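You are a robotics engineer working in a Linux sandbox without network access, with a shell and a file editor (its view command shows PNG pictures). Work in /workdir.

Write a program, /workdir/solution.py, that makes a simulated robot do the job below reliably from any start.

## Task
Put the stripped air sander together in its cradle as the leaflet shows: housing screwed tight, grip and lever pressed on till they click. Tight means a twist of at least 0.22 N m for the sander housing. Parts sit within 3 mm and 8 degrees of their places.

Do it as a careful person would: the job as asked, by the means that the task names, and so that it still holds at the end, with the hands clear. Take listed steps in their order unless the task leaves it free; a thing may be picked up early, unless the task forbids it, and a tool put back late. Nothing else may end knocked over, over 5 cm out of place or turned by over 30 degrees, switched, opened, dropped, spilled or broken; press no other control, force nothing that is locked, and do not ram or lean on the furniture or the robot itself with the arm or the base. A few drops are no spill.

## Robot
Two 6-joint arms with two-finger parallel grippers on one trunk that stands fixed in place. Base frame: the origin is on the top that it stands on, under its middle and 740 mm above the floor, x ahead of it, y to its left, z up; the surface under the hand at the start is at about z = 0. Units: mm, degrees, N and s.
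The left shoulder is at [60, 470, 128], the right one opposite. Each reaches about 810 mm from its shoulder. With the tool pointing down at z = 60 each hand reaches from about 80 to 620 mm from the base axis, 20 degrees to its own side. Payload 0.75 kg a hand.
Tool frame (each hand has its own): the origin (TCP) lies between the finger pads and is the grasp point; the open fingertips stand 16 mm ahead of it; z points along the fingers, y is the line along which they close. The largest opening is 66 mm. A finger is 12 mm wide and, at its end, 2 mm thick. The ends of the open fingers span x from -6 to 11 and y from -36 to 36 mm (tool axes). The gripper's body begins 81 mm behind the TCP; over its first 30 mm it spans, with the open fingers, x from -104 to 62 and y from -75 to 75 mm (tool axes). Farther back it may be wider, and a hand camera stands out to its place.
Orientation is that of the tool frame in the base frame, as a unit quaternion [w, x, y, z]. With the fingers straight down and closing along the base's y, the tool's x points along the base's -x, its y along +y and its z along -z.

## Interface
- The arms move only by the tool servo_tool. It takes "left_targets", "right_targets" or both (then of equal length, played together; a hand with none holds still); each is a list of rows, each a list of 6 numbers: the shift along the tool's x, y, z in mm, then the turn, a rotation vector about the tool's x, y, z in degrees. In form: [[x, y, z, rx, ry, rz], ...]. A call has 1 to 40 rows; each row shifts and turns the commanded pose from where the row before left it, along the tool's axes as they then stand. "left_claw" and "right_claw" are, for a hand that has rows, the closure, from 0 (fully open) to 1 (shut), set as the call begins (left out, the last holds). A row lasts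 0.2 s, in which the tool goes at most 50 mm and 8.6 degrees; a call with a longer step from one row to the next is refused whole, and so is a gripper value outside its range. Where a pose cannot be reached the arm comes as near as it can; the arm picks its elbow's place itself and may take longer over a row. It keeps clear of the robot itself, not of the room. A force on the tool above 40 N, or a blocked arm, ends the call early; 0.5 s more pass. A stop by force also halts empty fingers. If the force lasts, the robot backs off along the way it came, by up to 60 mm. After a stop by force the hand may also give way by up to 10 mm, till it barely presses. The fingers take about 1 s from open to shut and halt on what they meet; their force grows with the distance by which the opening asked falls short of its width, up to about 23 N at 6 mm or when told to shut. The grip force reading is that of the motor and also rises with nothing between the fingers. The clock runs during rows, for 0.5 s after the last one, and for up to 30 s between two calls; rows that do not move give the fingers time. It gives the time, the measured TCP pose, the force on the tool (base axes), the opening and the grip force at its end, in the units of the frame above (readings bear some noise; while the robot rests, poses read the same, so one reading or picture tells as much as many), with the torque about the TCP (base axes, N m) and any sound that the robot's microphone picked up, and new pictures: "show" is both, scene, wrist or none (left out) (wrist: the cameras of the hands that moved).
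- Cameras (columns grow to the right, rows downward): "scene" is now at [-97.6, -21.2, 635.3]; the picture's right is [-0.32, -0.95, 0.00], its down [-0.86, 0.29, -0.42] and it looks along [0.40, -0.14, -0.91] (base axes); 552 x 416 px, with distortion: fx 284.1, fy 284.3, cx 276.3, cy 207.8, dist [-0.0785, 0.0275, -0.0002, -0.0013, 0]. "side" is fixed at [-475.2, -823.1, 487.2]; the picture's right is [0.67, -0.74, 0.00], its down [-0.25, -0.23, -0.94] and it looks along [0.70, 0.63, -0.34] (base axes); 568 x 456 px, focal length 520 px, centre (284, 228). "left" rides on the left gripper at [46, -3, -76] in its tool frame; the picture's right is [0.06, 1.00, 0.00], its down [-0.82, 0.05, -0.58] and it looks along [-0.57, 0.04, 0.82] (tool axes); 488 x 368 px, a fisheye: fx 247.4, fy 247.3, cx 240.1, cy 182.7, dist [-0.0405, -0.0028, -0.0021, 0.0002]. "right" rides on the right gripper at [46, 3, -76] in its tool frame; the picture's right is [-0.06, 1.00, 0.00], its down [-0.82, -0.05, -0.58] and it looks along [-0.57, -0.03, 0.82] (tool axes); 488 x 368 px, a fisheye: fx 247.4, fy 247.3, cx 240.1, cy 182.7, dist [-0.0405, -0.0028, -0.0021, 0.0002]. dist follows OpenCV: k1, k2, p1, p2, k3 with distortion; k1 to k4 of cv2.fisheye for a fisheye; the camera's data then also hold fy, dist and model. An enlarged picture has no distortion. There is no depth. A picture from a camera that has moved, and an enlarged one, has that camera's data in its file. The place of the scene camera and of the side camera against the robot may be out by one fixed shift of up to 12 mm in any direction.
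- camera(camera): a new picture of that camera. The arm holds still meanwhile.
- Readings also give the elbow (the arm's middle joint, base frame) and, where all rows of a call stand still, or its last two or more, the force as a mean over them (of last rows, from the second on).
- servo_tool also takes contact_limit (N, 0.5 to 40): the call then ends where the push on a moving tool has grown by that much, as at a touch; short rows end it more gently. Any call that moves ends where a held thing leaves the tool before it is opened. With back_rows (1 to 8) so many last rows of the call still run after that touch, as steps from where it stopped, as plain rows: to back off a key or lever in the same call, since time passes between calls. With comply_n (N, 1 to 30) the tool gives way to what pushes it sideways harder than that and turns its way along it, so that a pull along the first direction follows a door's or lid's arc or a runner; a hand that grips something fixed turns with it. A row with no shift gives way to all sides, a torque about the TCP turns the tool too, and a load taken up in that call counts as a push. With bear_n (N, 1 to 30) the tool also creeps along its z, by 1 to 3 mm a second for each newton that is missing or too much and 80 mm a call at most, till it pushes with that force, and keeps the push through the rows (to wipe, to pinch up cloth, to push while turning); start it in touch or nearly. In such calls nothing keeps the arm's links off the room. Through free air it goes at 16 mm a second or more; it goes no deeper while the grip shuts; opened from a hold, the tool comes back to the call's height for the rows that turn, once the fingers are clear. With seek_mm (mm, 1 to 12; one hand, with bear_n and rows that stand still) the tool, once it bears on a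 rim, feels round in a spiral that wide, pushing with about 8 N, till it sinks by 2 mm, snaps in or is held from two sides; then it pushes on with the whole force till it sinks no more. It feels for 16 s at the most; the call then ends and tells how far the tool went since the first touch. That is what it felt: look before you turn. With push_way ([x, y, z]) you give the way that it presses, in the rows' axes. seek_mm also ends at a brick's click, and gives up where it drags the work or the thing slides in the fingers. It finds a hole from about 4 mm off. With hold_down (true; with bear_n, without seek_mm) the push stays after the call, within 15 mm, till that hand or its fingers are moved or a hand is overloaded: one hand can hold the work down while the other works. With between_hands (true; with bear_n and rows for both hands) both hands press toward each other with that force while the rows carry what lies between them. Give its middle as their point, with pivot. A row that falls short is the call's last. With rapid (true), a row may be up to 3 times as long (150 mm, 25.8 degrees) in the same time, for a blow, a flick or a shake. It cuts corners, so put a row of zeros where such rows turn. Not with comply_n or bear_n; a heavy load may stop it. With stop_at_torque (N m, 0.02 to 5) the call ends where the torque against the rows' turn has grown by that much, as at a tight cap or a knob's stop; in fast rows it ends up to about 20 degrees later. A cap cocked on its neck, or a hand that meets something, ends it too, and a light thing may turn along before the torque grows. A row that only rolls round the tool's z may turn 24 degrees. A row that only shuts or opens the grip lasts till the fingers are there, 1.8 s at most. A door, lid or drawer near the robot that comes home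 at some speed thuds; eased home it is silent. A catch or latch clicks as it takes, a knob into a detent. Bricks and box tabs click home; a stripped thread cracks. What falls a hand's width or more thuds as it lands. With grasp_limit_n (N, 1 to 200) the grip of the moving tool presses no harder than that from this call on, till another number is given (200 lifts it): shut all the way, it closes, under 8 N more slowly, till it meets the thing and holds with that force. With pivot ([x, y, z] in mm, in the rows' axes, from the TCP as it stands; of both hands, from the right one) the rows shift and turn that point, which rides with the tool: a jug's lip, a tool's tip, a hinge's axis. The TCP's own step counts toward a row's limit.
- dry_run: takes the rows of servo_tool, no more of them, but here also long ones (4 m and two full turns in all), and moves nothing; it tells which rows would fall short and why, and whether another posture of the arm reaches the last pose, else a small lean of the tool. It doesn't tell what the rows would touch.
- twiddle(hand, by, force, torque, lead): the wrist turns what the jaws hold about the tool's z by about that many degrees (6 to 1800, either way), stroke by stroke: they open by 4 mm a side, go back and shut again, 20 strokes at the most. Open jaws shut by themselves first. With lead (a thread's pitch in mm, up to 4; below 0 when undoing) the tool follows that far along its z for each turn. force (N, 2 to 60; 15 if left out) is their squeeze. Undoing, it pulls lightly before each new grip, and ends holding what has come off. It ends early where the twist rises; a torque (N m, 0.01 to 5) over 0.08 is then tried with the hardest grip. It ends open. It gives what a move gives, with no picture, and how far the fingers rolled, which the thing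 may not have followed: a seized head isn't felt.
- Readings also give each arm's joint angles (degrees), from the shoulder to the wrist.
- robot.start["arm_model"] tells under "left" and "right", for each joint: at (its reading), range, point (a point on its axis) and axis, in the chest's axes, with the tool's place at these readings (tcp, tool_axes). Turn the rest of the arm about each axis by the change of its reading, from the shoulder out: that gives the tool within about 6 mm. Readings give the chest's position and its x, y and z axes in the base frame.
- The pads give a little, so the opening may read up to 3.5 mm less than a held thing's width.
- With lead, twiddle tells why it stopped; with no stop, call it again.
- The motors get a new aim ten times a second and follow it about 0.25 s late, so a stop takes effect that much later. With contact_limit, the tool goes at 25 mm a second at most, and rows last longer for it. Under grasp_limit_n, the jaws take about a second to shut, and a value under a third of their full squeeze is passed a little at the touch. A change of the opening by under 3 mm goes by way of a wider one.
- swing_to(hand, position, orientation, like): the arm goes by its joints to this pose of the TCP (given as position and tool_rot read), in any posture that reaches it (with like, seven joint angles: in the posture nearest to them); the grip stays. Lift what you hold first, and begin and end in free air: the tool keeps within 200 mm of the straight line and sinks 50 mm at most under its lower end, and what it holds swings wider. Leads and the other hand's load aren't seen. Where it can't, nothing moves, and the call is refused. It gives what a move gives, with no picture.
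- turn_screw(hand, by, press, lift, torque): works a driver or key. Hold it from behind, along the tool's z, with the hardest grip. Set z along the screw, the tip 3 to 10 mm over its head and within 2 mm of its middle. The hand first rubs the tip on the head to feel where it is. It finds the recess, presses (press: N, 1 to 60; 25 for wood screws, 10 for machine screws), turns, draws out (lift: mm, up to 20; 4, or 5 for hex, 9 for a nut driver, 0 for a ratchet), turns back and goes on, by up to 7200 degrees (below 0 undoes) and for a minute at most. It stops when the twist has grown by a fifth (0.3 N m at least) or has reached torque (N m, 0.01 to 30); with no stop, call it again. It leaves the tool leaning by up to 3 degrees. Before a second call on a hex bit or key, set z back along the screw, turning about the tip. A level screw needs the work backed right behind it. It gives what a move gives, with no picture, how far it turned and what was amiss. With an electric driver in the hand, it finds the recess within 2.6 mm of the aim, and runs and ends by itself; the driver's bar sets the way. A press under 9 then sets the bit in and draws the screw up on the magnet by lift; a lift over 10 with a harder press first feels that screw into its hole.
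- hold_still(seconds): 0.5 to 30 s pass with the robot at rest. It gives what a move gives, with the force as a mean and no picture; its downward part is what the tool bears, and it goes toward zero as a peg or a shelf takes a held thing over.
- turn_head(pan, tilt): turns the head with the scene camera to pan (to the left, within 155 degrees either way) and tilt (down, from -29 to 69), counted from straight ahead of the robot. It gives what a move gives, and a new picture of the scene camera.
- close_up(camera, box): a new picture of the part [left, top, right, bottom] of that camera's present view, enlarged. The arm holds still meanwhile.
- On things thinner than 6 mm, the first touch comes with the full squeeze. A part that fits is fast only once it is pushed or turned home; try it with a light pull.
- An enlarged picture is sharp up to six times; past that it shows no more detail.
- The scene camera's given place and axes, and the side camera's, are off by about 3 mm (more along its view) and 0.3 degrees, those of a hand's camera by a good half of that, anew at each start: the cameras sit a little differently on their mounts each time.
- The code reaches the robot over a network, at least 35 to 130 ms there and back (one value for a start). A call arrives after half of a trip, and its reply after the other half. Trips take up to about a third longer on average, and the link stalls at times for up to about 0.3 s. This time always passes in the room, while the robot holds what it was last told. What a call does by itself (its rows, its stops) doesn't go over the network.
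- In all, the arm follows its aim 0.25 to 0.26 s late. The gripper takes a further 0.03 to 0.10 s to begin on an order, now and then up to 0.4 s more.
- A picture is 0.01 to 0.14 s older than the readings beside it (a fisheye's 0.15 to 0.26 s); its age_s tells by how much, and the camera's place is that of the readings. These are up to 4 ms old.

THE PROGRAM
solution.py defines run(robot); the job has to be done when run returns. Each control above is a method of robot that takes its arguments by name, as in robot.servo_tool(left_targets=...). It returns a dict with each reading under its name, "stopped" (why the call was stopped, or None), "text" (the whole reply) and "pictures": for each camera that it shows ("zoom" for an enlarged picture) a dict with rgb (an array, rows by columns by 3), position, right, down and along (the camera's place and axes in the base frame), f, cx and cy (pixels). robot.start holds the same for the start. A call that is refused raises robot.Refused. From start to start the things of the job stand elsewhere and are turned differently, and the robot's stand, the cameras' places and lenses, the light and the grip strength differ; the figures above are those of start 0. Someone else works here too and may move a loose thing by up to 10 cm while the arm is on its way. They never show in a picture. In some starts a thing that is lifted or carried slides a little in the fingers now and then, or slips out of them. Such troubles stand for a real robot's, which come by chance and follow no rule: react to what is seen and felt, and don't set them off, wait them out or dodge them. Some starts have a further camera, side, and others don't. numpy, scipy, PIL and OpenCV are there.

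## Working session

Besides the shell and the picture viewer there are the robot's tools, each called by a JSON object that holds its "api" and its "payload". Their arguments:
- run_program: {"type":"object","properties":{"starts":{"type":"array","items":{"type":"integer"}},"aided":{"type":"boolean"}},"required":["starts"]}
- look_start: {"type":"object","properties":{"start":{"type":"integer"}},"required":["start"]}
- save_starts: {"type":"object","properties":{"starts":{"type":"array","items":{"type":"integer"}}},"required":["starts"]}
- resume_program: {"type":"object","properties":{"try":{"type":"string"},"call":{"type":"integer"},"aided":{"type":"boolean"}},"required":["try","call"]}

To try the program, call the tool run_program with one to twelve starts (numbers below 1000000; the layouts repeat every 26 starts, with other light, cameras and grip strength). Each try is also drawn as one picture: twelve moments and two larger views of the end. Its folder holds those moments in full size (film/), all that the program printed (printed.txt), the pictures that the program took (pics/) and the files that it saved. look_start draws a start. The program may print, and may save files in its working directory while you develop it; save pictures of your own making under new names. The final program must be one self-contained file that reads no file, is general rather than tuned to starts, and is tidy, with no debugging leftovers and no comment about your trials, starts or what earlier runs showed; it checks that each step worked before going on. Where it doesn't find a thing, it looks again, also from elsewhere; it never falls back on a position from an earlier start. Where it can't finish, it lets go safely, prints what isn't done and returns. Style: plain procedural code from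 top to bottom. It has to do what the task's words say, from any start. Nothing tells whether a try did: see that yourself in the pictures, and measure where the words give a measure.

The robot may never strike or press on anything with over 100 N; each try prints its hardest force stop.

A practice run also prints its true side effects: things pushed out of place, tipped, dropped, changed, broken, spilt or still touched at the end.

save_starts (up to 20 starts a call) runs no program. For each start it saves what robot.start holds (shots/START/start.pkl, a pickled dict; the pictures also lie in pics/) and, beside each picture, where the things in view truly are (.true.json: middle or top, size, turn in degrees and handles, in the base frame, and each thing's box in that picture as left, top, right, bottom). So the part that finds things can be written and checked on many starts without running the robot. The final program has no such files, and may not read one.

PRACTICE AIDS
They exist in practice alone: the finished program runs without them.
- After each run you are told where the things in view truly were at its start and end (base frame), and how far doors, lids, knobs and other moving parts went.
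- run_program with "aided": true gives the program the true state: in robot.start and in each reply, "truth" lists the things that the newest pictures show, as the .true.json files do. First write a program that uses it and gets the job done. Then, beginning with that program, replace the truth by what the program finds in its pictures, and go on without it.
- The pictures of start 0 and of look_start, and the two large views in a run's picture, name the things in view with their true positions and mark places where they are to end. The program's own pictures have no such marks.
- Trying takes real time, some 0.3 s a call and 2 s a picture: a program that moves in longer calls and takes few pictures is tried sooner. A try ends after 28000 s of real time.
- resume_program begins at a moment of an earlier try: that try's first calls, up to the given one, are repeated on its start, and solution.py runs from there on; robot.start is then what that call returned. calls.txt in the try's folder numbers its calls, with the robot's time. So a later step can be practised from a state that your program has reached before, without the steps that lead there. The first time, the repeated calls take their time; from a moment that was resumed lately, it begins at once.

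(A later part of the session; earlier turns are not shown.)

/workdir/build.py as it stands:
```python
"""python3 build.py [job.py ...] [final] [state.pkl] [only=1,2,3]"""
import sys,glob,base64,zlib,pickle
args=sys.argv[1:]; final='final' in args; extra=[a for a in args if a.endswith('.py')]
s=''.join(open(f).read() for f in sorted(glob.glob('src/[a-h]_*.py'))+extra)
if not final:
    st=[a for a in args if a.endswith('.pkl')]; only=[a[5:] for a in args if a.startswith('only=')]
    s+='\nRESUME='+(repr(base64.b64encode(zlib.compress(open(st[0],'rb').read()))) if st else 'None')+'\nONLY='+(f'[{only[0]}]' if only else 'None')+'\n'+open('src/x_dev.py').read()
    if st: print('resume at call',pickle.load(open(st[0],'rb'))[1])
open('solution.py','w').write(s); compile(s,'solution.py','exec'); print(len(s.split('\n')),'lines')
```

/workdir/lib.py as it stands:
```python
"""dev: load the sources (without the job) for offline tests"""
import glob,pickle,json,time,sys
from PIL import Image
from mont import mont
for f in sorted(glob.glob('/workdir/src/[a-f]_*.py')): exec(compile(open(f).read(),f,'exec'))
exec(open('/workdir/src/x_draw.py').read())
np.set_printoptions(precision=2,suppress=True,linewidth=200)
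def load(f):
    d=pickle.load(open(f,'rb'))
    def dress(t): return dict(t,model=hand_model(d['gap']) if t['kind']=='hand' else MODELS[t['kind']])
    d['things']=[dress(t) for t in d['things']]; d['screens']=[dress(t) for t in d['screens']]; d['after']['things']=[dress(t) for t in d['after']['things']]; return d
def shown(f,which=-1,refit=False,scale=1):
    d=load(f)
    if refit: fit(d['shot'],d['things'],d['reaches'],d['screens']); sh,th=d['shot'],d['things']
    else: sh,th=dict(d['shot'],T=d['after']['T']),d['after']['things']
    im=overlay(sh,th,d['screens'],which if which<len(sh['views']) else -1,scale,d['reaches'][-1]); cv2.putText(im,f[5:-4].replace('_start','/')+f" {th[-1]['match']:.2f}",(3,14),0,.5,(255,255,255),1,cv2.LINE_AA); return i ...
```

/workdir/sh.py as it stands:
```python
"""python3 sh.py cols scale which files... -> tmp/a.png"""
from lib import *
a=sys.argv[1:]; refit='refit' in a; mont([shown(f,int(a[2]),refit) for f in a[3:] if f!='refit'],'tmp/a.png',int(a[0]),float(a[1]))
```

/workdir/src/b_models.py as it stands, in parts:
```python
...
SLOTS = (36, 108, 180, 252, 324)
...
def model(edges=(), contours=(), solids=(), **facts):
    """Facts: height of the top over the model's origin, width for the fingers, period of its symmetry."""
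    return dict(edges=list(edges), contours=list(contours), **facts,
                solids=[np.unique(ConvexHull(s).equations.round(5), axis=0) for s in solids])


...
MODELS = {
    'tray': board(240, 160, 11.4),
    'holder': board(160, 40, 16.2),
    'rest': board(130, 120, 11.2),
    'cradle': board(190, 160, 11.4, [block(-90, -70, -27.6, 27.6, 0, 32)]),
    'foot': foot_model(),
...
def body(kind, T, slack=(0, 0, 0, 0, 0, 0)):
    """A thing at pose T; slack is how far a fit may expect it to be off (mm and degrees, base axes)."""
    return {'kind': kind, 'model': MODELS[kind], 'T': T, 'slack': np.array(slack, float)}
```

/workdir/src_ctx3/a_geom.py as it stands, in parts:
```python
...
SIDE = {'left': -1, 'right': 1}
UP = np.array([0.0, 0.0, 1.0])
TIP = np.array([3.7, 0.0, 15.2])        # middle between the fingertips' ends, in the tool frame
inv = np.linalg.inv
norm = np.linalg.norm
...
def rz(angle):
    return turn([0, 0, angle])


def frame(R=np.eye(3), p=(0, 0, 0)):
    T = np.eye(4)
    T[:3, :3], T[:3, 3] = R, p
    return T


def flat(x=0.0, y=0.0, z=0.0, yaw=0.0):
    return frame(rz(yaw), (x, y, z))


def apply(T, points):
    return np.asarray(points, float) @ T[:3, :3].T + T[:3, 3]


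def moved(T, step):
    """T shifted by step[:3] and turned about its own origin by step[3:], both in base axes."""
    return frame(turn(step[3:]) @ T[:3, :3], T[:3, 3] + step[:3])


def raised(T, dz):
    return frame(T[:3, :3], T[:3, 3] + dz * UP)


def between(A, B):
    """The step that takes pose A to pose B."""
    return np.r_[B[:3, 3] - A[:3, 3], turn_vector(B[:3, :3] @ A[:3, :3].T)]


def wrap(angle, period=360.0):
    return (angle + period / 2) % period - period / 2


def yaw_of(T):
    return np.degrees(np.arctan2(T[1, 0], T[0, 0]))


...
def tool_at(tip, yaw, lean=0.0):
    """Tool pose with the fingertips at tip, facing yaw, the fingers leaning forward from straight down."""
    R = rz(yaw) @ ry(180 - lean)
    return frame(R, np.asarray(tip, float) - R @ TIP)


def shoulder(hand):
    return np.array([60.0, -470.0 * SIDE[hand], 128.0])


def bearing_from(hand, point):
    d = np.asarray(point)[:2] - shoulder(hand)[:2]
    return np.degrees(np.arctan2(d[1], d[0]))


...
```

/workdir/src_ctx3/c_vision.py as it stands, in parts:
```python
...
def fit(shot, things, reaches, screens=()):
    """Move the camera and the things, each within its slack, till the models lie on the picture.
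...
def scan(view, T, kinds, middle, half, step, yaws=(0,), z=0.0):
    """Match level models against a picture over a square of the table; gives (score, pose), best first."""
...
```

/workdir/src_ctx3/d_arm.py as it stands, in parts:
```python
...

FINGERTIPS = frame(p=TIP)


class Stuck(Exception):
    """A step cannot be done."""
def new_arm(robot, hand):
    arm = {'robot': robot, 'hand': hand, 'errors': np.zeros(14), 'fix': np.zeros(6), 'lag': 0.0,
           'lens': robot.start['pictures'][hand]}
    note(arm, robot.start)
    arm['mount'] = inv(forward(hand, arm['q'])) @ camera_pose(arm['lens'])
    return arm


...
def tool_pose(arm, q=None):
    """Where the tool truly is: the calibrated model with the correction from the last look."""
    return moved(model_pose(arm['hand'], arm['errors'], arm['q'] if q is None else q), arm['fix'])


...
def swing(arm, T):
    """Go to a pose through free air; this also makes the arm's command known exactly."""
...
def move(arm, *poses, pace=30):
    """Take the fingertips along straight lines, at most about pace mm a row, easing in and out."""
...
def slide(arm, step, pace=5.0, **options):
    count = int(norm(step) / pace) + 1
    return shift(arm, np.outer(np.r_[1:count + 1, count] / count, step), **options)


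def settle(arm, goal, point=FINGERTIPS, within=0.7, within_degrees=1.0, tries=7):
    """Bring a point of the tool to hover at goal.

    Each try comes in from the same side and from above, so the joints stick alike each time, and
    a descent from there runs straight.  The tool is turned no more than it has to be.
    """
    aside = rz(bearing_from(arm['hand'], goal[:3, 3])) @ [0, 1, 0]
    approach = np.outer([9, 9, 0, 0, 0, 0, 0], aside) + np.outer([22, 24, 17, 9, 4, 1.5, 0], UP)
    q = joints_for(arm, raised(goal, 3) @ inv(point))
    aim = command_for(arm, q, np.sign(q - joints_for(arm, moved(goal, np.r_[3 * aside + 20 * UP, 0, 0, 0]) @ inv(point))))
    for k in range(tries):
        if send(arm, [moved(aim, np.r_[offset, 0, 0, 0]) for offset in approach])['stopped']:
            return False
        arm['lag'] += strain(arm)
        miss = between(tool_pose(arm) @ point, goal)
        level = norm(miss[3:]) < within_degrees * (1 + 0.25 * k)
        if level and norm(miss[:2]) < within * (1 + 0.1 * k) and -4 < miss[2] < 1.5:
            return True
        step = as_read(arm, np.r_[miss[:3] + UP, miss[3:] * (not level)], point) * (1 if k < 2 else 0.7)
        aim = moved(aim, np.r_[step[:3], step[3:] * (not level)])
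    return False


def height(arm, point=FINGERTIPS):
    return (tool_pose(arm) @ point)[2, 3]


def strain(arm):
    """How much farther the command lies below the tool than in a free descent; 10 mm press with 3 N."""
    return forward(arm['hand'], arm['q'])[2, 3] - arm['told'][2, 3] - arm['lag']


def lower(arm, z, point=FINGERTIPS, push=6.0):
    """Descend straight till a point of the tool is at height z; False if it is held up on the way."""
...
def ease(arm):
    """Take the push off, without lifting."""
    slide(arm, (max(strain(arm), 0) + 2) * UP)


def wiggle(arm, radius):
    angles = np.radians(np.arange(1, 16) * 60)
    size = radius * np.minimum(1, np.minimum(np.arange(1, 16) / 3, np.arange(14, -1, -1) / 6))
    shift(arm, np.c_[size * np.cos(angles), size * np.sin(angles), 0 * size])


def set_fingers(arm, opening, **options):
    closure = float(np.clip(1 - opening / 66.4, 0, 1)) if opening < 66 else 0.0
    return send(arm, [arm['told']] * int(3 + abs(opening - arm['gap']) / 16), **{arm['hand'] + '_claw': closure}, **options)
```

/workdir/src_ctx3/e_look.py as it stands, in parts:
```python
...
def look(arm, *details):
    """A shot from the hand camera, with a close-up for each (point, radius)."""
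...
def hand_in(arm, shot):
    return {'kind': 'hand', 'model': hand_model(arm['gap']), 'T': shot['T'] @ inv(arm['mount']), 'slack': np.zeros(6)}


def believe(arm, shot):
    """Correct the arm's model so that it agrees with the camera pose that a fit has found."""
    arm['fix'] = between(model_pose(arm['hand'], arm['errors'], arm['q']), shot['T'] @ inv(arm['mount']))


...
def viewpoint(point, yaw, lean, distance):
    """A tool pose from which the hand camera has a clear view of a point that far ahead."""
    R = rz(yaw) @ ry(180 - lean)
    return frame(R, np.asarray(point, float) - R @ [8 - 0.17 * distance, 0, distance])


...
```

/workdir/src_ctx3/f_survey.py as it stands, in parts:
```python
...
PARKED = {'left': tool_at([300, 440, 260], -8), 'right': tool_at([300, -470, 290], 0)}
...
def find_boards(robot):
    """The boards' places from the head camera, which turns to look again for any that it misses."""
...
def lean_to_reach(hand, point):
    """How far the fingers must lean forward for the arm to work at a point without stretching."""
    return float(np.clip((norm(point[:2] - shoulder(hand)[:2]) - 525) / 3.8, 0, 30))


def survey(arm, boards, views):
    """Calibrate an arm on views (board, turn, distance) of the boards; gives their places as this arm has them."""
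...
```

```bash
cd /workdir && python3 - <<'EOF'
import re
s=open('src/b_models.py').read()
s=s.replace('''    return dict(edges=list(edges), contours=list(contours), **facts,
''','''    points = np.vstack([part[0] for part in (*edges, *contours)])
    middle = (points.min(0) + points.max(0)) / 2
    return dict(edges=list(edges), contours=list(contours), middle=middle, radius=norm(points - middle, axis=1).max(), **facts,
''')
open('src/b_models.py','w').write(s)
s=open('src/d_arm.py').read()
s=s.replace("approach = np.outer([9, 9, 0, 0, 0, 0, 0], aside) + np.outer([22, 24, 17, 9, 4, 1.5, 0], UP)","approach = APPROACH @ rz(bearing_from(arm['hand'], goal[:3, 3])).T")
s=s.replace("    aside = rz(bearing_from(arm['hand'], goal[:3, 3])) @ [0, 1, 0]\n","")
s=s.replace("moved(goal, np.r_[3 * aside + 20 * UP, 0, 0, 0])","moved(goal, np.r_[approach[2], 0, 0, 0])")
s=s.replace("FINGERTIPS = frame(p=TIP)\n","""FINGERTIPS = frame(p=TIP)
APPROACH = np.array([[-7, 10, 24], [-7, 10, 24], [-3, 4, 21], [0, 0, 18], [0, 0, 12], [0, 0, 6], [0, 0, 2], [0, 0, 0]])
""")
open('src/d_arm.py','w').write(s)
s=open('src/f_survey.py').read()
s=s.replace('''    """How far the fingers must lean forward for the arm to work at a point without stretching."""
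    return float(np.clip((norm(point[:2] - shoulder(hand)[:2]) - 525) / 3.8, 0, 30))''','''    """How far the fingers must lean forward for the arm to work at a point, neither stretched nor cramped."""
    return float(np.interp(norm(point[:2] - shoulder(hand)[:2]), [115, 200, 525, 640], [-30, 0, 0, 30]))''')
open('src/f_survey.py','w').write(s)
EOF
cat > src/g_parts.py <<'EOF'
# ---------------------------------------------------------------- finding and handling parts
# A grasp is the tool's pose in the frame of a part; arm['held'] is the part's pose in the tool frame.

def detail(thing):
    return apply(thing['T'], thing['model']['middle']), thing['model']['radius'] + 10


def loose(kind, T, sideways, up, tilt, twist):
    return body(kind, T, (sideways, sideways, up, tilt, tilt, twist * bool(MODELS[kind].get('period', 360))))


def has_pocket(shot, T):
    plate = body('upper plate', T)
    fit(shot, [plate], (1.0,))
    return plate['matches'][1] > 0.45


def confirm(arm, shot, kind, guess):
    """The pose of a part of this kind that a shot shows near a guess, or None."""
    part = loose(kind, guess, 3, 0.3, 0, 6)
    fit(shot, [part], (3, 2, 1.5, 1, 0.7), [hand_in(arm, shot)])
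    if part['match'] > 0.55 and ('plate' not in kind or has_pocket(shot, part['T']) == (kind == 'upper plate')):
        return part['T']
    return None


def pick_out(arm, shot, kind, middle, half, z):
    """The pose of a part of this kind that a shot shows within a square of the table, or None."""
    yaws = np.arange(0, MODELS[kind]['period'] or 1, 6)
    for score, guess in scan(shot['views'][-1], shot['T'], [kind], middle, half, 1.5, yaws, z)[:3]:
        T = confirm(arm, shot, kind, guess) if score > 0.3 else None
        if T is not None:
            return T
    return None


def look_down(arm, point):
    hand = arm['hand']
    move(arm, raised(tool_pose(arm), 10), viewpoint(point, bearing_from(hand, point), lean_to_reach(hand, point), 180), pace=40)
    return dict(look(arm, (point, 135)), slack=np.zeros(6))


def search(arm, kind, middle, z):
    """Look down on a place for a part."""
    T = pick_out(arm, look_down(arm, np.r_[middle[:2], z + 10]), kind, middle, 135, z)
    if T is None:
        raise Stuck(f'cannot find the {kind}')
    return T


def measure(arm, kind, T):
    """Where a part that should be near T truly is; None if it isn't there."""
    part = loose(kind, T, 4, 0.5, 0, 5)
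    shot = dict(look(arm, detail(part)), slack=np.zeros(6))
    fit(shot, [part], (4, 3, 2, 1, 0.6, 0.4, 0.4), [hand_in(arm, shot)])
    return part['T'] if part['match'] > 0.5 else None


def facing(kind, T, yaw):
    """Of the poses in which a part looks the same as in T, the one turned nearest to yaw."""
    period = MODELS[kind]['period']
    return T @ flat(yaw=yaw - yaw_of(T) - (wrap(yaw - yaw_of(T), period) if period else 0))


def pick(arm, kind, T, grasp):
    """Take a part from where it stands; False if it wasn't there or didn't come along."""
    shape = MODELS[kind]
    clear = shape['height'] - apply(grasp, TIP)[2] + 10
    over = raised(T @ grasp, clear + 5)
    set_fingers(arm, min(shape['width'] + 12, 66))
    move(arm, raised(over, 30), over, pace=40)
    T = measure(arm, kind, T)
    if T is None:
        return False
    tips = T @ grasp @ FINGERTIPS
    settle(arm, raised(tips, clear), within=1.0)
    if lower(arm, tips[2, 3]):
        ease(arm)
        set_fingers(arm, 0)
        arm['held'] = inv(tool_pose(arm)) @ T
    slide(arm, 55 * UP, pace=10)
    return -4.5 < arm['gap'] - shape['width'] < 1.5


def sight_work(arm, built, guide, part):
    """Take a shot of the work and of a part at it, and correct the arm's model by the cradle.

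    Gives the shot, what may hide the part in it, and the measured pose of the guide, a part of the work.
    """
    cradle = body('cradle', arm['places']['cradle'])
    work = {name: body(kind, cradle['T'] @ T) for name, (kind, T) in built.items()}
    for name in {'foot', guide}:
        work[name]['slack'] = np.array([1, 1, 0, 0, 0, 0.7] if name == 'foot' else [1, 1, 1, 0, 0, 4.0])
    marks = [cradle, *(thing for thing in work.values() if thing['slack'].any())]
    shot = look(arm, (cradle['T'][:3, 3] + 30 * UP, 110), detail(part))
    fit(shot, marks, (4, 3, 2, 1, 0.6, 0.5), [hand_in(arm, shot), part, *(t for t in work.values() if not t['slack'].any())])
    if cradle['match'] > 0.5:
        believe(arm, shot)
    for name in {'foot', guide}:
        if work[name]['match'] > 0.5:
            built[name] = (built[name][0], inv(cradle['T']) @ work[name]['T'])
    shot = dict(shot, T=tool_pose(arm) @ arm['mount'], slack=np.zeros(6))
    return shot, [hand_in(arm, shot), *work.values()]


def placed(arm, built, name):
    return arm['places']['cradle'] @ built[name][1]


def check_held(arm, kind, built, guide):
    """Measure how the part sits in the fingers, and where the tool is against the work."""
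    part = loose(kind, tool_pose(arm) @ arm['held'], 2, 1.5, 3, 3)
    shot, screens = sight_work(arm, built, guide, part)
    part['T'] = tool_pose(arm) @ arm['held']
    fit(shot, [part], (3, 2, 1, 0.6, 0.4, 0.4), screens)
    arm['held'] = inv(tool_pose(arm)) @ part['T']
    return part['match'] > 0.5


def inspect(arm, kind, built, guide, seat):
    """Where a part that was put at seat (on the guide) has come to rest; None if it isn't seen there."""
    part = loose(kind, placed(arm, built, guide) @ seat, 1, 3, 2, 5)
    shot, screens = sight_work(arm, built, guide, part)
    fit(shot, [part], (3, 2, 1, 0.6, 0.4, 0.4), screens[:2])
    return part['T'] if part['match'] > 0.5 else None


def feed(arm, z):
    """Lower the held part to about height z, wiggling it where it catches."""
    for push, radius in ((6, 3), (10, 5), (16, 7), (16, 0)):
        if lower(arm, z, arm['held'], push) or height(arm, arm['held']) < z + 2.5:
            return True
        if radius:
            wiggle(arm, radius)
    return False


def insert(arm, kind, built, guide, seat, entry, end):
    """Bring the held part over its seat on the guide, and down from height entry, where it meets the work, to end."""
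    def hovering(clear):
        T = placed(arm, built, guide) @ seat
        return raised(T, entry + clear - T[2, 3])

    high = hovering(15) @ inv(arm['held'])
    move(arm, raised(tool_pose(arm), max(0, high[2, 3] - 25 - tool_pose(arm)[2, 3])), raised(high, 15), high)
    for _ in range(3):
        if not check_held(arm, kind, built, guide):
            raise Stuck(f'lost the {kind}')
        settle(arm, hovering(4), arm['held'])
        if feed(arm, end):
            return
        slide(arm, (max(strain(arm), 0) + 22 + entry - height(arm, arm['held'])) * UP)
    raise Stuck(f'the {kind} does not go in')


def let_go(arm, opening, z):
    """Open the fingers and draw them straight up to height z."""
    ease(arm)
    set_fingers(arm, min(opening, 66))
    slide(arm, (z - height(arm)) * UP, pace=12)


def clear_of(floor, grasp):
    """The least height of a part at which the fingers that hold it stay clear of a floor."""
    return floor + 1.5 - apply(grasp, TIP)[2] + 5 * abs(grasp[2, 0])


EOF
cat > src/h_job.py <<'EOF'
# ---------------------------------------------------------------- the job
# Heights are those over the table.  bench['built'] holds the kind and the pose on the cradle of each part of the work.

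def prepare(robot):
    left, right = new_arm(robot, 'left'), new_arm(robot, 'right')
    for arm in (left, right):
        swing(arm, PARKED[arm['hand']])
    boards = find_boards(robot)
    right['places'] = survey(right, boards, [('rest', 0, 190), ('holder', 0, 170), ('cradle', 100, 170),
                                             ('cradle', 0, 200), ('cradle', -100, 170)])
    move(right, PARKED['right'], pace=40)
    left['places'] = survey(left, boards, [('tray', -60, 170), ('cradle', 0, 200), ('cradle', 20, 150), ('tray', 0, 210)])
    return {'robot': robot, 'left': left, 'right': right, 'built': {'foot': ('foot', np.eye(4))}}


def take_turn(bench, hand):
    """Park the other arm; gives the arm that is to work."""
    for other in SIDE:
        arm = bench[other]
        if other != hand and norm(tool_pose(arm)[:3, 3] - PARKED[other][:3, 3]) > 40:
            move(arm, raised(tool_pose(arm), 40), PARKED[other], pace=40)
    return bench[hand]


def stack_part(bench, name, kind, z, entry, depth, floor):
    """Take a motor part from the tray, depth below its top, and put it on the foot with its bottom at z."""
    arm, built = take_turn(bench, 'left'), bench['built']
    seat = flat(z=z)
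    T = placed(arm, built, 'foot') @ seat
    tip = T[:3, 3] + (MODELS[kind]['height'] - depth) * UP
    grasp = inv(T) @ tool_at(tip, bearing_from('left', tip), lean_to_reach('left', tip))
    for _ in range(3):
        if pick(arm, kind, facing(kind, search(arm, kind, arm['places']['tray'][:3, 3], 18), yaw_of(T) + 15), grasp):
            break
    else:
        raise Stuck(f'cannot pick up the {kind}')
    insert(arm, kind, built, 'foot', seat, entry, max(z + 0.5, clear_of(floor, grasp)))
    let_go(arm, MODELS[kind]['width'] + 8, 125)
    T = inspect(arm, kind, built, 'foot', seat)
    print(kind, None if T is None else between(placed(arm, built, 'foot') @ seat, T))
    built[name] = (kind, built['foot'][1] @ seat if T is None else inv(arm['places']['cradle']) @ T)


def fit_vane(bench, name, number):
    arm, built = take_turn(bench, 'right'), bench['built']
    rotor = placed(arm, built, 'rotor')
    ahead = bearing_from('right', rotor[:3, 3])
    options = []
    for angle in SLOTS:
        way = 1 if abs(wrap(yaw_of(rotor) + angle - ahead)) < 144 else -1
        options.append((abs(wrap(yaw_of(rotor) + angle + 90 * (1 - way) - ahead)), angle, way))
    _, angle, way = sorted(options)[number]
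    seat = flat(yaw=angle) @ flat(12.1 if np.cos(np.radians(angle)) > 0.5 else 12.5, yaw=90 * (1 - way))
    stands = sorted((arm['places']['holder'] @ flat(x, 0, 10) for x in range(-64, 65, 32)),
                    key=lambda T: -norm(T[:3, 3] - shoulder('right')))
    T = facing('vane', stands[number], bearing_from('right', stands[number][:3, 3]))
    lean = 10 if way < 0 else min(-10, lean_to_reach('right', T[:3, 3]))
    grasp = tool_at([2 * way, 0, 15.5], 0, lean)
    look_down(arm, arm['places']['holder'][:3, 3])
    if not pick(arm, 'vane', T, grasp):
        raise Stuck('cannot pick up the vane')
    insert(arm, 'vane', built, 'rotor', seat, 79, clear_of(79.5, grasp))
    let_go(arm, 8, 115)
    T = inspect(arm, 'vane', built, 'rotor', seat)
    print(name, None if T is None else between(placed(arm, built, 'rotor') @ seat, T))
    built[name] = ('vane', built['rotor'][1] @ seat)


STEPS = [
    ('lower bearing', stack_part, 'bearing', 44, 94, 4, 48),
    ('lower plate', stack_part, 'lower plate', 48, 94, 4.5, 48),
    ('cylinder', stack_part, 'cylinder', 57, 86, 9, 57),
    ('rotor', stack_part, 'rotor', 57, 94, 6, 79),
    *((f'vane {number + 1}', fit_vane, number) for number in range(5)),
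    ('upper plate', stack_part, 'upper plate', 79, 94, 4.5, 79),
    ('upper bearing', stack_part, 'bearing', 84, 94, 4, 88),
]


def run(robot):
    bench = prepare(robot)
    for name, step, *details in STEPS:
        step(bench, name, *details)
EOF
sed -i 's/sorted(glob.glob(.\/workdir\/src\/\[a-f\]_\*.py.))/sorted(glob.glob("\/workdir\/src\/[a-h]_*.py"))/' lib.py; grep glob.glob lib.py
cat > t22.py <<'EOF'
from lib import *
for f in ['runs/018_start3/f041_rotor.pkl','runs/018_start3/f033_cylinder.pkl']:
    d=load(f); k=d['things'][0]['kind']; T=d['after']['things'][0]['T']; t=time.time()
    r=scan(d['shot']['views'][-1],d['shot']['T'],[k],T[:2,3]+[30,20],135,1.5,np.arange(0,MODELS[k]['period'],6),18); print(time.time()-t,[(round(s,2),between(T,facing(k,g,yaw_of(T)))[[0,1,5]]) for s,g in r])
EOF
python3 t22.py; python3 build.py
```

```text
for f in sorted(glob.glob("/workdir/src/[a-h]_*.py")): exec(compile(open(f).read(),f,'exec'))
0.10068535804748535 [(0.71, array([0.  , 0.5 , 1.57])), (0.32, array([ -1.5 ,  18.5 , -34.43])), (0.32, array([-10.5 , 140.  ,  19.57])), (0.31, array([ 24.  ,  -4.  , -28.43])), (0.31, array([-85.5 ,  32.  , -22.43]))]
0.2316889762878418 [(0.79, array([ 0.  , -1.  , -1.86])), (0.69, array([-75.  ,  83.  , -61.86])), (0.67, array([-10.5 , -67.  , -31.86])), (0.46, array([ -76.5 ,  -82.  , -163.86])), (0.46, array([-21.  , -61.  ,  16.14]))]
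1110 lines
```

{"api": "run_program", "payload": {"starts": [0,1,3,5]}}

```text
start 0: the program crashed; ended at 94 s after 71 calls; force stops 0; side effects: none; picture: runs/022_start0/film.png
truly, at the start (base frame, mm): ball bearing middle [185.0, 88.0, 22.0], turned -105.0 degrees; ball bearing middle [205.0, 165.0, 22.0], turned -105.0 degrees; bronze end plate middle [226.0, 242.0, 23.0], turned -75.0 degrees; motor cylinder middle [283.0, 145.0, 29.0], turned -80.0 degrees; slotted rotor middle [262.0, 67.0, 29.0], turned -95.0 degrees; bronze end plate middle [303.0, 222.0, 23.0], turned -145.0 degrees; rotor vane middle [94.0, -171.0, 21.0], turned -122.0 degrees; sander housing middle [336.0, -309.0, 32.0], turned -68.0 degrees; palm grip middle [340.0, -458.0, 24.0], turned -84.0 degrees; paddle lever middle [272.0, -464.0, 36.0], turned -84.0 degrees; lever rest middle [310.0, -461.0, 28.0], turned -84.0 degrees; leaflet middle [550.0, -410.0, 133.0], turned -100.0 degrees; sander foot middle [220.0, -87.0, 47.0], turned -90.0 degrees; vane holder middle [60.0, -225.0, 9.0], turned -122.0 degrees
truly, at the end (base frame, mm): ball bearing middle [220.0, -100.0, 48.0], turned -120.0 degrees; ball bearing middle [205.0, 165.0, 22.0], turned -105.0 degrees; bronze end plate middle [226.0, 242.0, 23.0], turned -75.0 degrees; motor cylinder middle [283.0, 145.0, 29.0], turned -80.0 degrees; slotted rotor middle [262.0, 67.0, 29.0], turned -95.0 degrees; bronze end plate middle [303.0, 222.0, 23.0], turned -145.0 degrees; rotor vane middle [94.0, -171.0, 21.0], turned -122.0 degrees; rotor vane middle [77.0, -198.0, 21.0], turned -122.0 degrees; rotor vane middle [60.0, -225.0, 21.0], turned -122.0 degrees; sander housing middle [336.0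, -309.0, 32.0], turned -68.0 degrees; palm grip middle [340.0, -458.0, 24.0], turned -84.0 degrees; paddle lever middle [272.0, -464.0, 36.0], turned -84.0 degrees; motor parts board middle [244.0, 155.0, 9.0], turned -105.0 degrees; lever rest middle [310.0, -461.0, 28.0], turned -84.0 degrees; sander foot middle [220.0, -87.0, 47.0], turned -90.0 degrees; leaflet middle [550.0, -410.0, 133.0], turned -100.0 degrees
4_foot c32] [ 0.4  -0.29 -0.28  0.03  0.   -0.09] cradle m1.00/136  foot m0.68/225 
   [f015_tray c35] [ 0.29  0.06 -0.26 -0.02  0.07  0.  ] tray m1.00/179 
== step 0 at call 35 t 47.4
   [f016_bearing c38]  bearing m1.00/88 [-0.22 -0.36 -0.03  0.    0.    0.  ]
   [f017_bearing c42]  bearing m0.98/101 [0.32 0.9  0.01 0.   0.   0.  ]
   settle c45 True [0.2 1.  3.5] [-1.  -0.5  0.5] [ 0.4 -0.7  0.8] [0.2 0.1 0.1]
   lower to 22.0 c47 True [-0.2 -0.8  1.4] [-0.3 -0.2  0.3] [ 0.3  0.  -0. ] F [0.8, -0.6, 3.0]
   [f018_foot c54] [ 0.3  -0.1   0.2   0.02 -0.01 -0.01] cradle m1.00/82  foot m0.78/212 [-0.09 -0.12  0.    0.    0.    0.17]
   [f019_bearing c54]  bearing m0.97/101 [ 0.05  0.01 -0.3  -0.01 -0.12  0.  ]
   settle c57 True [0.2 0.7 2.1] [-0.9 -0.9  0.5] [0.2 0.7 1.4] [ 0.3 -0.1 -0. ]
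   lower to 47.0 c62 True [-0.1  0.4 38.7] [-0.1  0.5 26.1] [-0.2  0.5 11.3] [-0.   0.7  2.9] [-0.1  0.6  0.4] [ 0.1 -0.2 -0.1] F [0.9, 1.5, 1.6]
   [f020_foot c68] [-0.06 -0.18 -0.05  0.08 -0.01  0.05] cradle m1.00/87  foot m0.72/249 [-0.14  0.6   0.    0.    0.    0.05]
   [f021_bearing c68]  bearing m0.97/76 [-0.34  0.3  -0.74 -0.2  -0.09  0.  ]
bearing [-0.2  -0.31 -0.74 -0.2  -0.09 -0.05]
== step 1 at call 68 t 90.7
   [f022_lowerplate c71]  lower plate m0.77/243 [ 0.82  0.53  0.02  0.    0.   -0.57]
   [f023_upperplate c71]  upper plate m0.85/278 
   [f024_lowerplate c71]  lower plate m0.22/243 [-0.24  0.4   0.01  0.    0.    0.48]
   [f025_lowerplate c71]  lower plate m0.17/243 [-0.96 -1.27 -0.01  0.    0.    0.48]
real time 146 calls 71
Traceback (most recent call last):
  File "solution.py", line 1107, in run
    try: _run(DEV['robot'])
         ~~~~^^^^^^^^^^^^^^
  File "solution.py", line 1042, in run
    step(bench, name, *details)
    ~~~~^^^^^^^^^^^^^^^^^^^^^^^
  File "solution.py", line 1093, in g
    keep(bench,k); return f(bench,*a)
                          ~^^^^^^^^^^
  File "solution.py", line 992, in stack_part
    if pick(arm, kind, facing(kind, search(arm, kind, arm['places']['tray'][:3, 3], 18), yaw_of(T) + 15), grasp):
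                                    ~~~~~~^^^^^^^^^^^^^^^^^^^^^^^^^^^^^^^^^^^^^^^^^^^^^
  File "solution.py", line 839, in search
    raise Stuck(f'cannot find the {kind}')
<run_path>.Stuck: cannot find the lower plate

start 1: the program crashed; ended at 87 s after 67 calls; force stops 0; side effects: none; picture: runs/022_start1/film.png
truly, at the start (base frame, mm): ball bearing middle [279.0, 74.0, 22.0], turned -77.0 degrees; ball bearing middle [262.0, 152.0, 22.0], turned -77.0 degrees; bronze end plate middle [244.0, 230.0, 23.0], turned -47.0 degrees; motor cylinder middle [340.0, 170.0, 29.0], turned -52.0 degrees; slotted rotor middle [357.0, 92.0, 29.0], turned -67.0 degrees; bronze end plate middle [322.0, 248.0, 23.0], turned -117.0 degrees; rotor vane middle [93.0, -295.0, 21.0], turned -86.0 degrees; rotor vane middle [96.0, -327.0, 21.0], turned -86.0 degrees; rotor vane middle [98.0, -359.0, 21.0], turned -86.0 degrees; sander housing middle [358.0, -322.0, 32.0], turned -59.0 degrees; palm grip middle [304.0, -483.0, 24.0], turned -88.0 degrees; paddle lever middle [236.0, -484.0, 36.0], turned -88.0 degrees; lever rest middle [274.0, -484.0, 28.0], turned -88.0 degrees; leaflet middle [593.0, -390.0, 133.0], turned -104.0 degrees; motor parts board middle [301.0, 161.0, 9.0], turned -77.0 degrees; vane holder middle [93.0, -295.0, 9.0], turned -86.0 degrees
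truly, at the end (base frame, mm): ball bearing middle [279.0, 74.0, 22.0], turned -77.0 degrees; ball bearing middle [270.0, -99.0, 48.0], turned -94.0 degrees; bronze end plate middle [244.0, 230.0, 23.0], turned -47.0 degrees; motor cylinder middle [340.0, 170.0, 29.0], turned -52.0 degrees; slotted rotor middle [357.0, 92.0, 29.0], turned -67.0 degrees; bronze end plate middle [322.0, 248.0, 23.0], turned -117.0 degrees; rotor vane middle [89.0, -231.0, 21.0], turned -86.0 degrees; rotor vane middle [91.0, -263.0, 21.0], turned -86.0 degrees; rotor vane middle [93.0, -295.0, 21.0], turned -86.0 degrees; rotor vane middle [96.0, -327.0, 21.0], turned -86.0 degrees; rotor vane middle [98.0, -359.0, 21.0], turned -86.0 degrees; sander housing middle [358.0, -322.0, 32.0], turned -59.0 degrees; palm grip middle [304.0, -483.0, 24.0], turned -88.0 degrees; paddle lever middle [236.0, -484.0, 36.0], turned -88.0 degrees; motor parts board middle [301.0, 161.0, 9.0], turned -77.0 degrees; lever rest middle [274.0, -484.0, 28.0], turned -88.0 degrees
27  0.22] cradle m1.00/147  foot m0.64/223 
   [f014_foot c32] [ 0.35  0.11 -0.67 -0.1   0.    0.04] cradle m0.91/140  foot m0.70/220 
   [f015_tray c35] [ 0.42  0.6  -0.2  -0.22  0.09  0.01] tray m1.00/172 
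== step 0 at call 35 t 47.2
   [f016_bearing c38]  bearing m0.94/101 [ 0.31 -0.18 -0.03  0.    0.    0.  ]
   [f017_bearing c42]  bearing m0.95/101 [-0.56 -0.34  0.12  0.    0.    0.  ]
   settle c44 True [-1.1 -0.3  3.1] [ 1.  -0.2  1.3] [-0.2 -0.1 -0. ]
   lower to 22.1 c46 True [1.2 0.7 1.6] [ 0.8  0.4 -0.7] [ 0.  -0.2 -0. ] F [0.6, -0.6, 2.4]
   [f018_foot c53] [ 0.51  0.03  0.61 -0.06 -0.02 -0.09] cradle m0.98/81  foot m0.70/221 [ 0.01 -0.12  0.    0.    0.    0.23]
   [f019_bearing c53]  bearing m0.88/101 [ 0.41  0.13 -0.2   0.36 -0.05  0.  ]
   settle c54 True [-0.1  0.4  2.1] [ 0.2  0.  -0. ]
   lower to 47.4 c58 True [-0.2 -0.  38.5] [-0.4  0.1 25.5] [-0.2  0.5 12.3] [-0.3  0.4  0.5] [ 0.2 -0.   0.2] F [0.2, 0.1, 4.3]
   [f020_foot c64] [-0.33  0.04  0.16  0.04  0.08  0.07] cradle m1.00/104  foot m0.59/234 [-0.54  0.71  0.    0.    0.    0.22]
   [f021_bearing c64]  bearing m0.99/71 [-0.37  0.56 -1.08 -0.2  -0.18 -0.  ]
bearing [ 0.17 -0.15 -1.08 -0.2  -0.18 -0.22]
== step 1 at call 64 t 83.3
   [f022_lowerplate c67]  lower plate m0.76/243 [ 0.89  0.16  0.17  0.    0.   -2.62]
   [f023_upperplate c67]  upper plate m0.84/278 
   [f024_lowerplate c67]  lower plate m0.18/243 [-1.46 -0.98 -0.01  0.    0.    0.14]
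   [f025_lowerplate c67]  lower plate m0.11/243 [-1.05  0.71 -0.01  0.    0.   -0.53]
real time 138 calls 67
Traceback (most recent call last):
  File "solution.py", line 1107, in run
    try: _run(DEV['robot'])
         ~~~~^^^^^^^^^^^^^^
  File "solution.py", line 1042, in run
    step(bench, name, *details)
    ~~~~^^^^^^^^^^^^^^^^^^^^^^^
  File "solution.py", line 1093, in g
    keep(bench,k); return f(bench,*a)
                          ~^^^^^^^^^^
  File "solution.py", line 992, in stack_part
    if pick(arm, kind, facing(kind, search(arm, kind, arm['places']['tray'][:3, 3], 18), yaw_of(T) + 15), grasp):
                                    ~~~~~~^^^^^^^^^^^^^^^^^^^^^^^^^^^^^^^^^^^^^^^^^^^^^
  File "solution.py", line 839, in search
    raise Stuck(f'cannot find the {kind}')
<run_path>.Stuck: cannot find the lower plate

start 3: the program crashed; ended at 244 s after 191 calls; force stops 0; side effects: rebuild vane1 is still touched; picture: runs/022_start3/film.png
truly, at the start (base frame, mm): ball bearing middle [243.0, 112.0, 22.0], turned -96.0 degrees; ball bearing middle [252.0, 192.0, 22.0], turned -96.0 degrees; bronze end plate middle [260.0, 271.0, 23.0], turned -66.0 degrees; motor cylinder middle [331.0, 183.0, 29.0], turned -71.0 degrees; slotted rotor middle [323.0, 104.0, 29.0], turned -86.0 degrees; bronze end plate middle [340.0, 263.0, 23.0], turned -136.0 degrees; rotor vane middle [150.0, -73.0, 21.0], turned -119.0 degrees; rotor vane middle [134.0, -101.0, 21.0], turned -119.0 degrees; rotor vane middle [119.0, -129.0, 21.0], turned -119.0 degrees; rotor vane middle [103.0, -157.0, 21.0], turned -119.0 degrees; rotor vane middle [87.0, -185.0, 21.0], turned -119.0 degrees; sander housing middle [329.0, -290.0, 32.0], turned -94.0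 degrees; palm grip middle [303.0, -441.0, 24.0], turned -69.0 degrees; paddle lever middle [239.0, -464.0, 36.0], turned -69.0 degrees; sander foot middle [270.0, -37.0, 47.0], turned -90.0 degrees; motor parts board middle [292.0, 188.0, 9.0], turned -96.0 degrees
truly, at the end (base frame, mm): ball bearing middle [243.0, 112.0, 22.0], turned -96.0 degrees; ball bearing middle [269.0, -49.0, 48.0], turned -111.0 degrees; bronze end plate middle [269.0, -49.0, 53.0], turned -90.0 degrees; motor cylinder middle [267.0, -50.0, 68.0], turned -84.0 degrees; slotted rotor middle [269.0, -49.0, 68.0], turned -90.0 degrees; bronze end plate middle [340.0, 263.0, 23.0], turned -136.0 degrees; rotor vane middle [261.0, -57.0, 104.0], turned -125.0 degrees; rotor vane middle [133.0, -105.0, 21.0], turned -120.0 degrees; rotor vane middle [117.0, -133.0, 21.0], turned -120.0 degrees; rotor vane middle [101.0, -161.0, 21.0], turned -120.0 degrees; rotor vane middle [85.0, -189.0, 21.0], turned -120.0 degrees; sander housing middle [329.0, -290.0, 32.0], turned -94.0 degrees; palm grip middle [303.0, -441.0, 24.0], turned -69.0 degrees; paddle lever middle [239.0, -464.0, 36.0], turned -69.0 degrees; sander foot middle [269.0, -37.0, 47.0], turned -90.0 degrees; vane holder middle [117.0, -133.0, 9.0], turned -120.0 degrees
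0.2  -0.06 -0.11  0.13  1.77]
cylinder [-0.66  0.24 -0.06 -0.11  0.13  1.67]
== step 3 at call 140 t 178.2
   [f035_rotor c143]  rotor m0.80/158 [ 0.89  0.47  0.02  0.    0.   -1.8 ]
   [f036_rotor c147]  rotor m0.87/158 [-0.6   0.77  0.18  0.    0.    0.01]
   settle c148 True [0.8 0.4 2.4] [-0.  -0.   0.1]
   lower to 34.2 c151 True [0.4 0.5 5.3] [-0.   0.9  0.8] [-0.3  1.3 -1.4] [0.2 0.2 0.2] F [-1.2, 1.4, 1.4]
   [f037_foot c158] [ 0.16 -0.32  0.26  0.12  0.04 -0.02] cradle m0.99/97  foot m0.86/155 [-0.    0.01  0.    0.    0.   -0.37]
   [f038_rotor c158]  rotor m0.90/147 [ 0.56  0.36  0.23 -0.37 -0.1  -0.44]
   settle c162 True [ 0.4  0.7 -1.2] [-0.  -0.9  4.2] [ 0.5  0.7 -1.6] [-0.   0.1  2.8] [ 0.3 -0.1 -0. ]
   lower to 65.3 c166 True [ 0.1 -0.  22. ] [-0.5  0.5  6.6] [-0.4  0.5  2.3] [-0.6  0.5  0.3] [ 0.2 -0.1 -0.1] F [0.5, -2.0, 1.3]
   [f039_foot c172] [-0.01  0.46 -0.39 -0.05 -0.06 -0.07] cradle m1.00/122  foot m0.90/183 [0.02 0.07 0.   0.   0.   0.18]
   [f040_rotor c172]  rotor m0.89/138 [-0.57  0.37 -0.03 -0.1  -0.07  1.32]
rotor [-0.58  0.3  -0.03 -0.1  -0.07  1.14]
== step 4 at call 172 t 217.7
   [f041_vane c180]  vane m0.67/89 [ 0.69 -1.53 -0.02  0.    0.   -2.49]
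   settle c182 True [ 1.5 -0.   3.6] [-0.7 -0.2 -0. ] [-0.1 -0.1  0.4]
   lower to 25.5 c184 True [-0.8  0.4  2.3] [-1.1 -0.3  0.4] [-0.  -0.   0.6] F [-1.0, 0.8, 1.9]
   [f042_rotor c191] [ 0.56 -0.09  0.36  0.23  0.22  0.07] cradle m1.00/107  foot m0.82/156 [-0.04 -0.02  0.    0.    0.    0.14] rotor m0.83/87 [-0.24 -0.56  0.16  0.    0.    0.06]
   [f043_vane c191]  vane m0.00/0 [0. 0. 0. 0. 0. 0.]
real time 367 calls 191
Traceback (most recent call last):
  File "solution.py", line 1107, in run
    try: _run(DEV['robot'])
         ~~~~^^^^^^^^^^^^^^
  File "solution.py", line 1042, in run
    step(bench, name, *details)
    ~~~~^^^^^^^^^^^^^^^^^^^^^^^
  File "solution.py", line 1093, in g
    keep(bench,k); return f(bench,*a)
                          ~^^^^^^^^^^
  File "solution.py", line 1021, in fit_vane
    insert(arm, 'vane', built, 'rotor', seat, 79, clear_of(79.5, grasp))
    ~~~~~~^^^^^^^^^^^^^^^^^^^^^^^^^^^^^^^^^^^^^^^^^^^^^^^^^^^^^^^^^^^^^^
  File "solution.py", line 940, in insert
    raise Stuck(f'lost the {kind}')
<run_path>.Stuck: lost the vane

start 5: the program crashed; ended at 141 s after 94 calls; force stops 0; side effects: rebuild plate1 is still touched; picture: runs/022_start5/film.png
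truly, at the start (base frame, mm): ball bearing middle [236.0, 114.0, 22.0], turned -110.0 degrees; ball bearing middle [264.0, 189.0, 22.0], turned -110.0 degrees; bronze end plate middle [292.0, 264.0, 23.0], turned -80.0 degrees; motor cylinder middle [339.0, 161.0, 29.0], turned -85.0 degrees; slotted rotor middle [311.0, 86.0, 29.0], turned -100.0 degrees; bronze end plate middle [367.0, 236.0, 23.0], turned -150.0 degrees; rotor vane middle [271.0, -219.0, 21.0], turned -110.0 degrees; rotor vane middle [260.0, -249.0, 21.0], turned -110.0 degrees; rotor vane middle [249.0, -279.0, 21.0], turned -110.0 degrees; rotor vane middle [239.0, -309.0, 21.0], turned -110.0 degrees; rotor vane middle [228.0, -339.0, 21.0], turned -110.0 degrees; sander housing middle [361.0, -199.0, 32.0], turned -75.0 degrees; palm grip middle [296.0, -464.0, 24.0], turned -94.0 degrees; paddle lever middle [228.0, -459.0, 36.0], turned -94.0 degrees; vane holder middle [249.0, -279.0, 9.0], turned -110.0 degrees; leaflet middle [528.0, -495.0, 133.0], turned -89.0 degrees
truly, at the end (base frame, mm): ball bearing middle [236.0, 114.0, 22.0], turned -110.0 degrees; ball bearing middle [219.0, -99.0, 48.0], turned -127.0 degrees; bronze end plate middle [218.0, -95.0, 110.0], turned 92.0 degrees; motor cylinder middle [339.0, 161.0, 29.0], turned -85.0 degrees; slotted rotor middle [311.0, 86.0, 29.0], turned -100.0 degrees; bronze end plate middle [367.0, 236.0, 23.0], turned -150.0 degrees; rotor vane middle [271.0, -219.0, 21.0], turned -110.0 degrees; rotor vane middle [260.0, -249.0, 21.0], turned -110.0 degrees; rotor vane middle [249.0, -279.0, 21.0], turned -110.0 degrees; rotor vane middle [239.0, -309.0, 21.0], turned -110.0 degrees; rotor vane middle [228.0, -339.0, 21.0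], turned -110.0 degrees; sander housing middle [361.0, -199.0, 32.0], turned -75.0 degrees; palm grip middle [296.0, -464.0, 24.0], turned -94.0 degrees; paddle lever middle [228.0, -459.0, 36.0], turned -94.0 degrees; sander foot middle [219.0, -87.0, 47.0], turned -90.0 degrees; vane holder middle [249.0, -279.0, 9.0], turned -110.0 degrees
.3  0.6] F [1.5, 0.5, 3.3]
   [f020_foot c65] [ 0.05 -0.07  0.08  0.03  0.17  0.05] cradle m1.00/88  foot m0.61/244 [-0.15  0.78  0.    0.    0.    0.07]
   [f021_bearing c65]  bearing m1.00/74 [-0.34  0.6  -0.96 -0.19 -0.21 -0.  ]
bearing [-0.19 -0.18 -0.96 -0.19 -0.21 -0.07]
== step 1 at call 65 t 84.7
   [f022_lowerplate c68]  lower plate m0.69/243 [0.92 0.01 0.02 0.   0.   0.62]
   [f023_upperplate c68]  upper plate m0.77/278 
   [f024_lowerplate c68]  lower plate m0.70/243 [ 0.94  0.98  0.12  0.    0.   -2.15]
   [f025_upperplate c68]  upper plate m0.53/278 
   [f026_lowerplate c72]  lower plate m0.88/243 [-0.   -0.35  0.78  0.    0.    0.1 ]
   settle c74 True [-0.2 -1.6  3.4] [ 0.5 -0.4  1.3] [-0.3 -0.1  0.3]
   lower to 23.4 c76 True [0.  0.  1.1] [ 0.2 -0.3 -0.1] [-0.3 -0.2  0.5] F [0.2, 0.2, 2.4]
   [f027_foot c83] [-0.29  0.32 -0.17 -0.04 -0.13  0.  ] cradle m1.00/78  foot m0.72/172 [ 0.01 -0.07  0.    0.    0.   -0.06]
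   [f028_lowerplate c83]  lower plate m0.77/208 [ 0.11  0.05 -0.3  -0.56 -0.19 -0.03]
   settle c84 True [-0.5  0.3  1.5] [ 0.3 -0.1 -0. ]
   lower to 48.5 c86 False [-0.3  0.1 37.7] [ 0.2 -1.5 31.7] [-0.6 -0.3  0.3] F [1.0, -2.5, 10.5]
   lower to 48.5 c88 False [ 0.6 -2.4 30.6] [-1.6 -0.7  0.6] F [-0.8, 3.5, 17.4]
   lower to 48.5 c89 False  F [-1.1, 6.2, 16.9]
   lower to 48.5 c90 False  F [-0.5, 3.2, 16.7]
   [f029_foot c94] [-0.02  0.37 -0.05  0.01  0.04  0.07] cradle m0.90/77  foot m0.25/136 [-0.02 -0.15  0.    0.    0.    0.  ]
   [f030_lowerplate c94]  lower plate m0.25/209 [-0.18  0.41  0.48 -1.61 -0.03  0.26]
real time 215 calls 94
Traceback (most recent call last):
  File "solution.py", line 1107, in run
    try: _run(DEV['robot'])
         ~~~~^^^^^^^^^^^^^^
  File "solution.py", line 1042, in run
    step(bench, name, *details)
    ~~~~^^^^^^^^^^^^^^^^^^^^^^^
  File "solution.py", line 1093, in g
    keep(bench,k); return f(bench,*a)
                          ~^^^^^^^^^^
  File "solution.py", line 996, in stack_part
    insert(arm, kind, built, 'foot', seat, entry, max(z + 0.5, clear_of(floor, grasp)))
    ~~~~~~^^^^^^^^^^^^^^^^^^^^^^^^^^^^^^^^^^^^^^^^^^^^^^^^^^^^^^^^^^^^^^^^^^^^^^^^^^^^^
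  File "solution.py", line 940, in insert
    raise Stuck(f'lost the {kind}')
<run_path>.Stuck: lost the lower plate
```

```bash
cd /workdir && python3 sh.py 3 1 -1 runs/022_start0/f022* runs/022_start1/f022* runs/022_start5/f024* runs/022_start5/f026* runs/022_start3/f041* runs/022_start3/f042*
```

```text
(no output)
```

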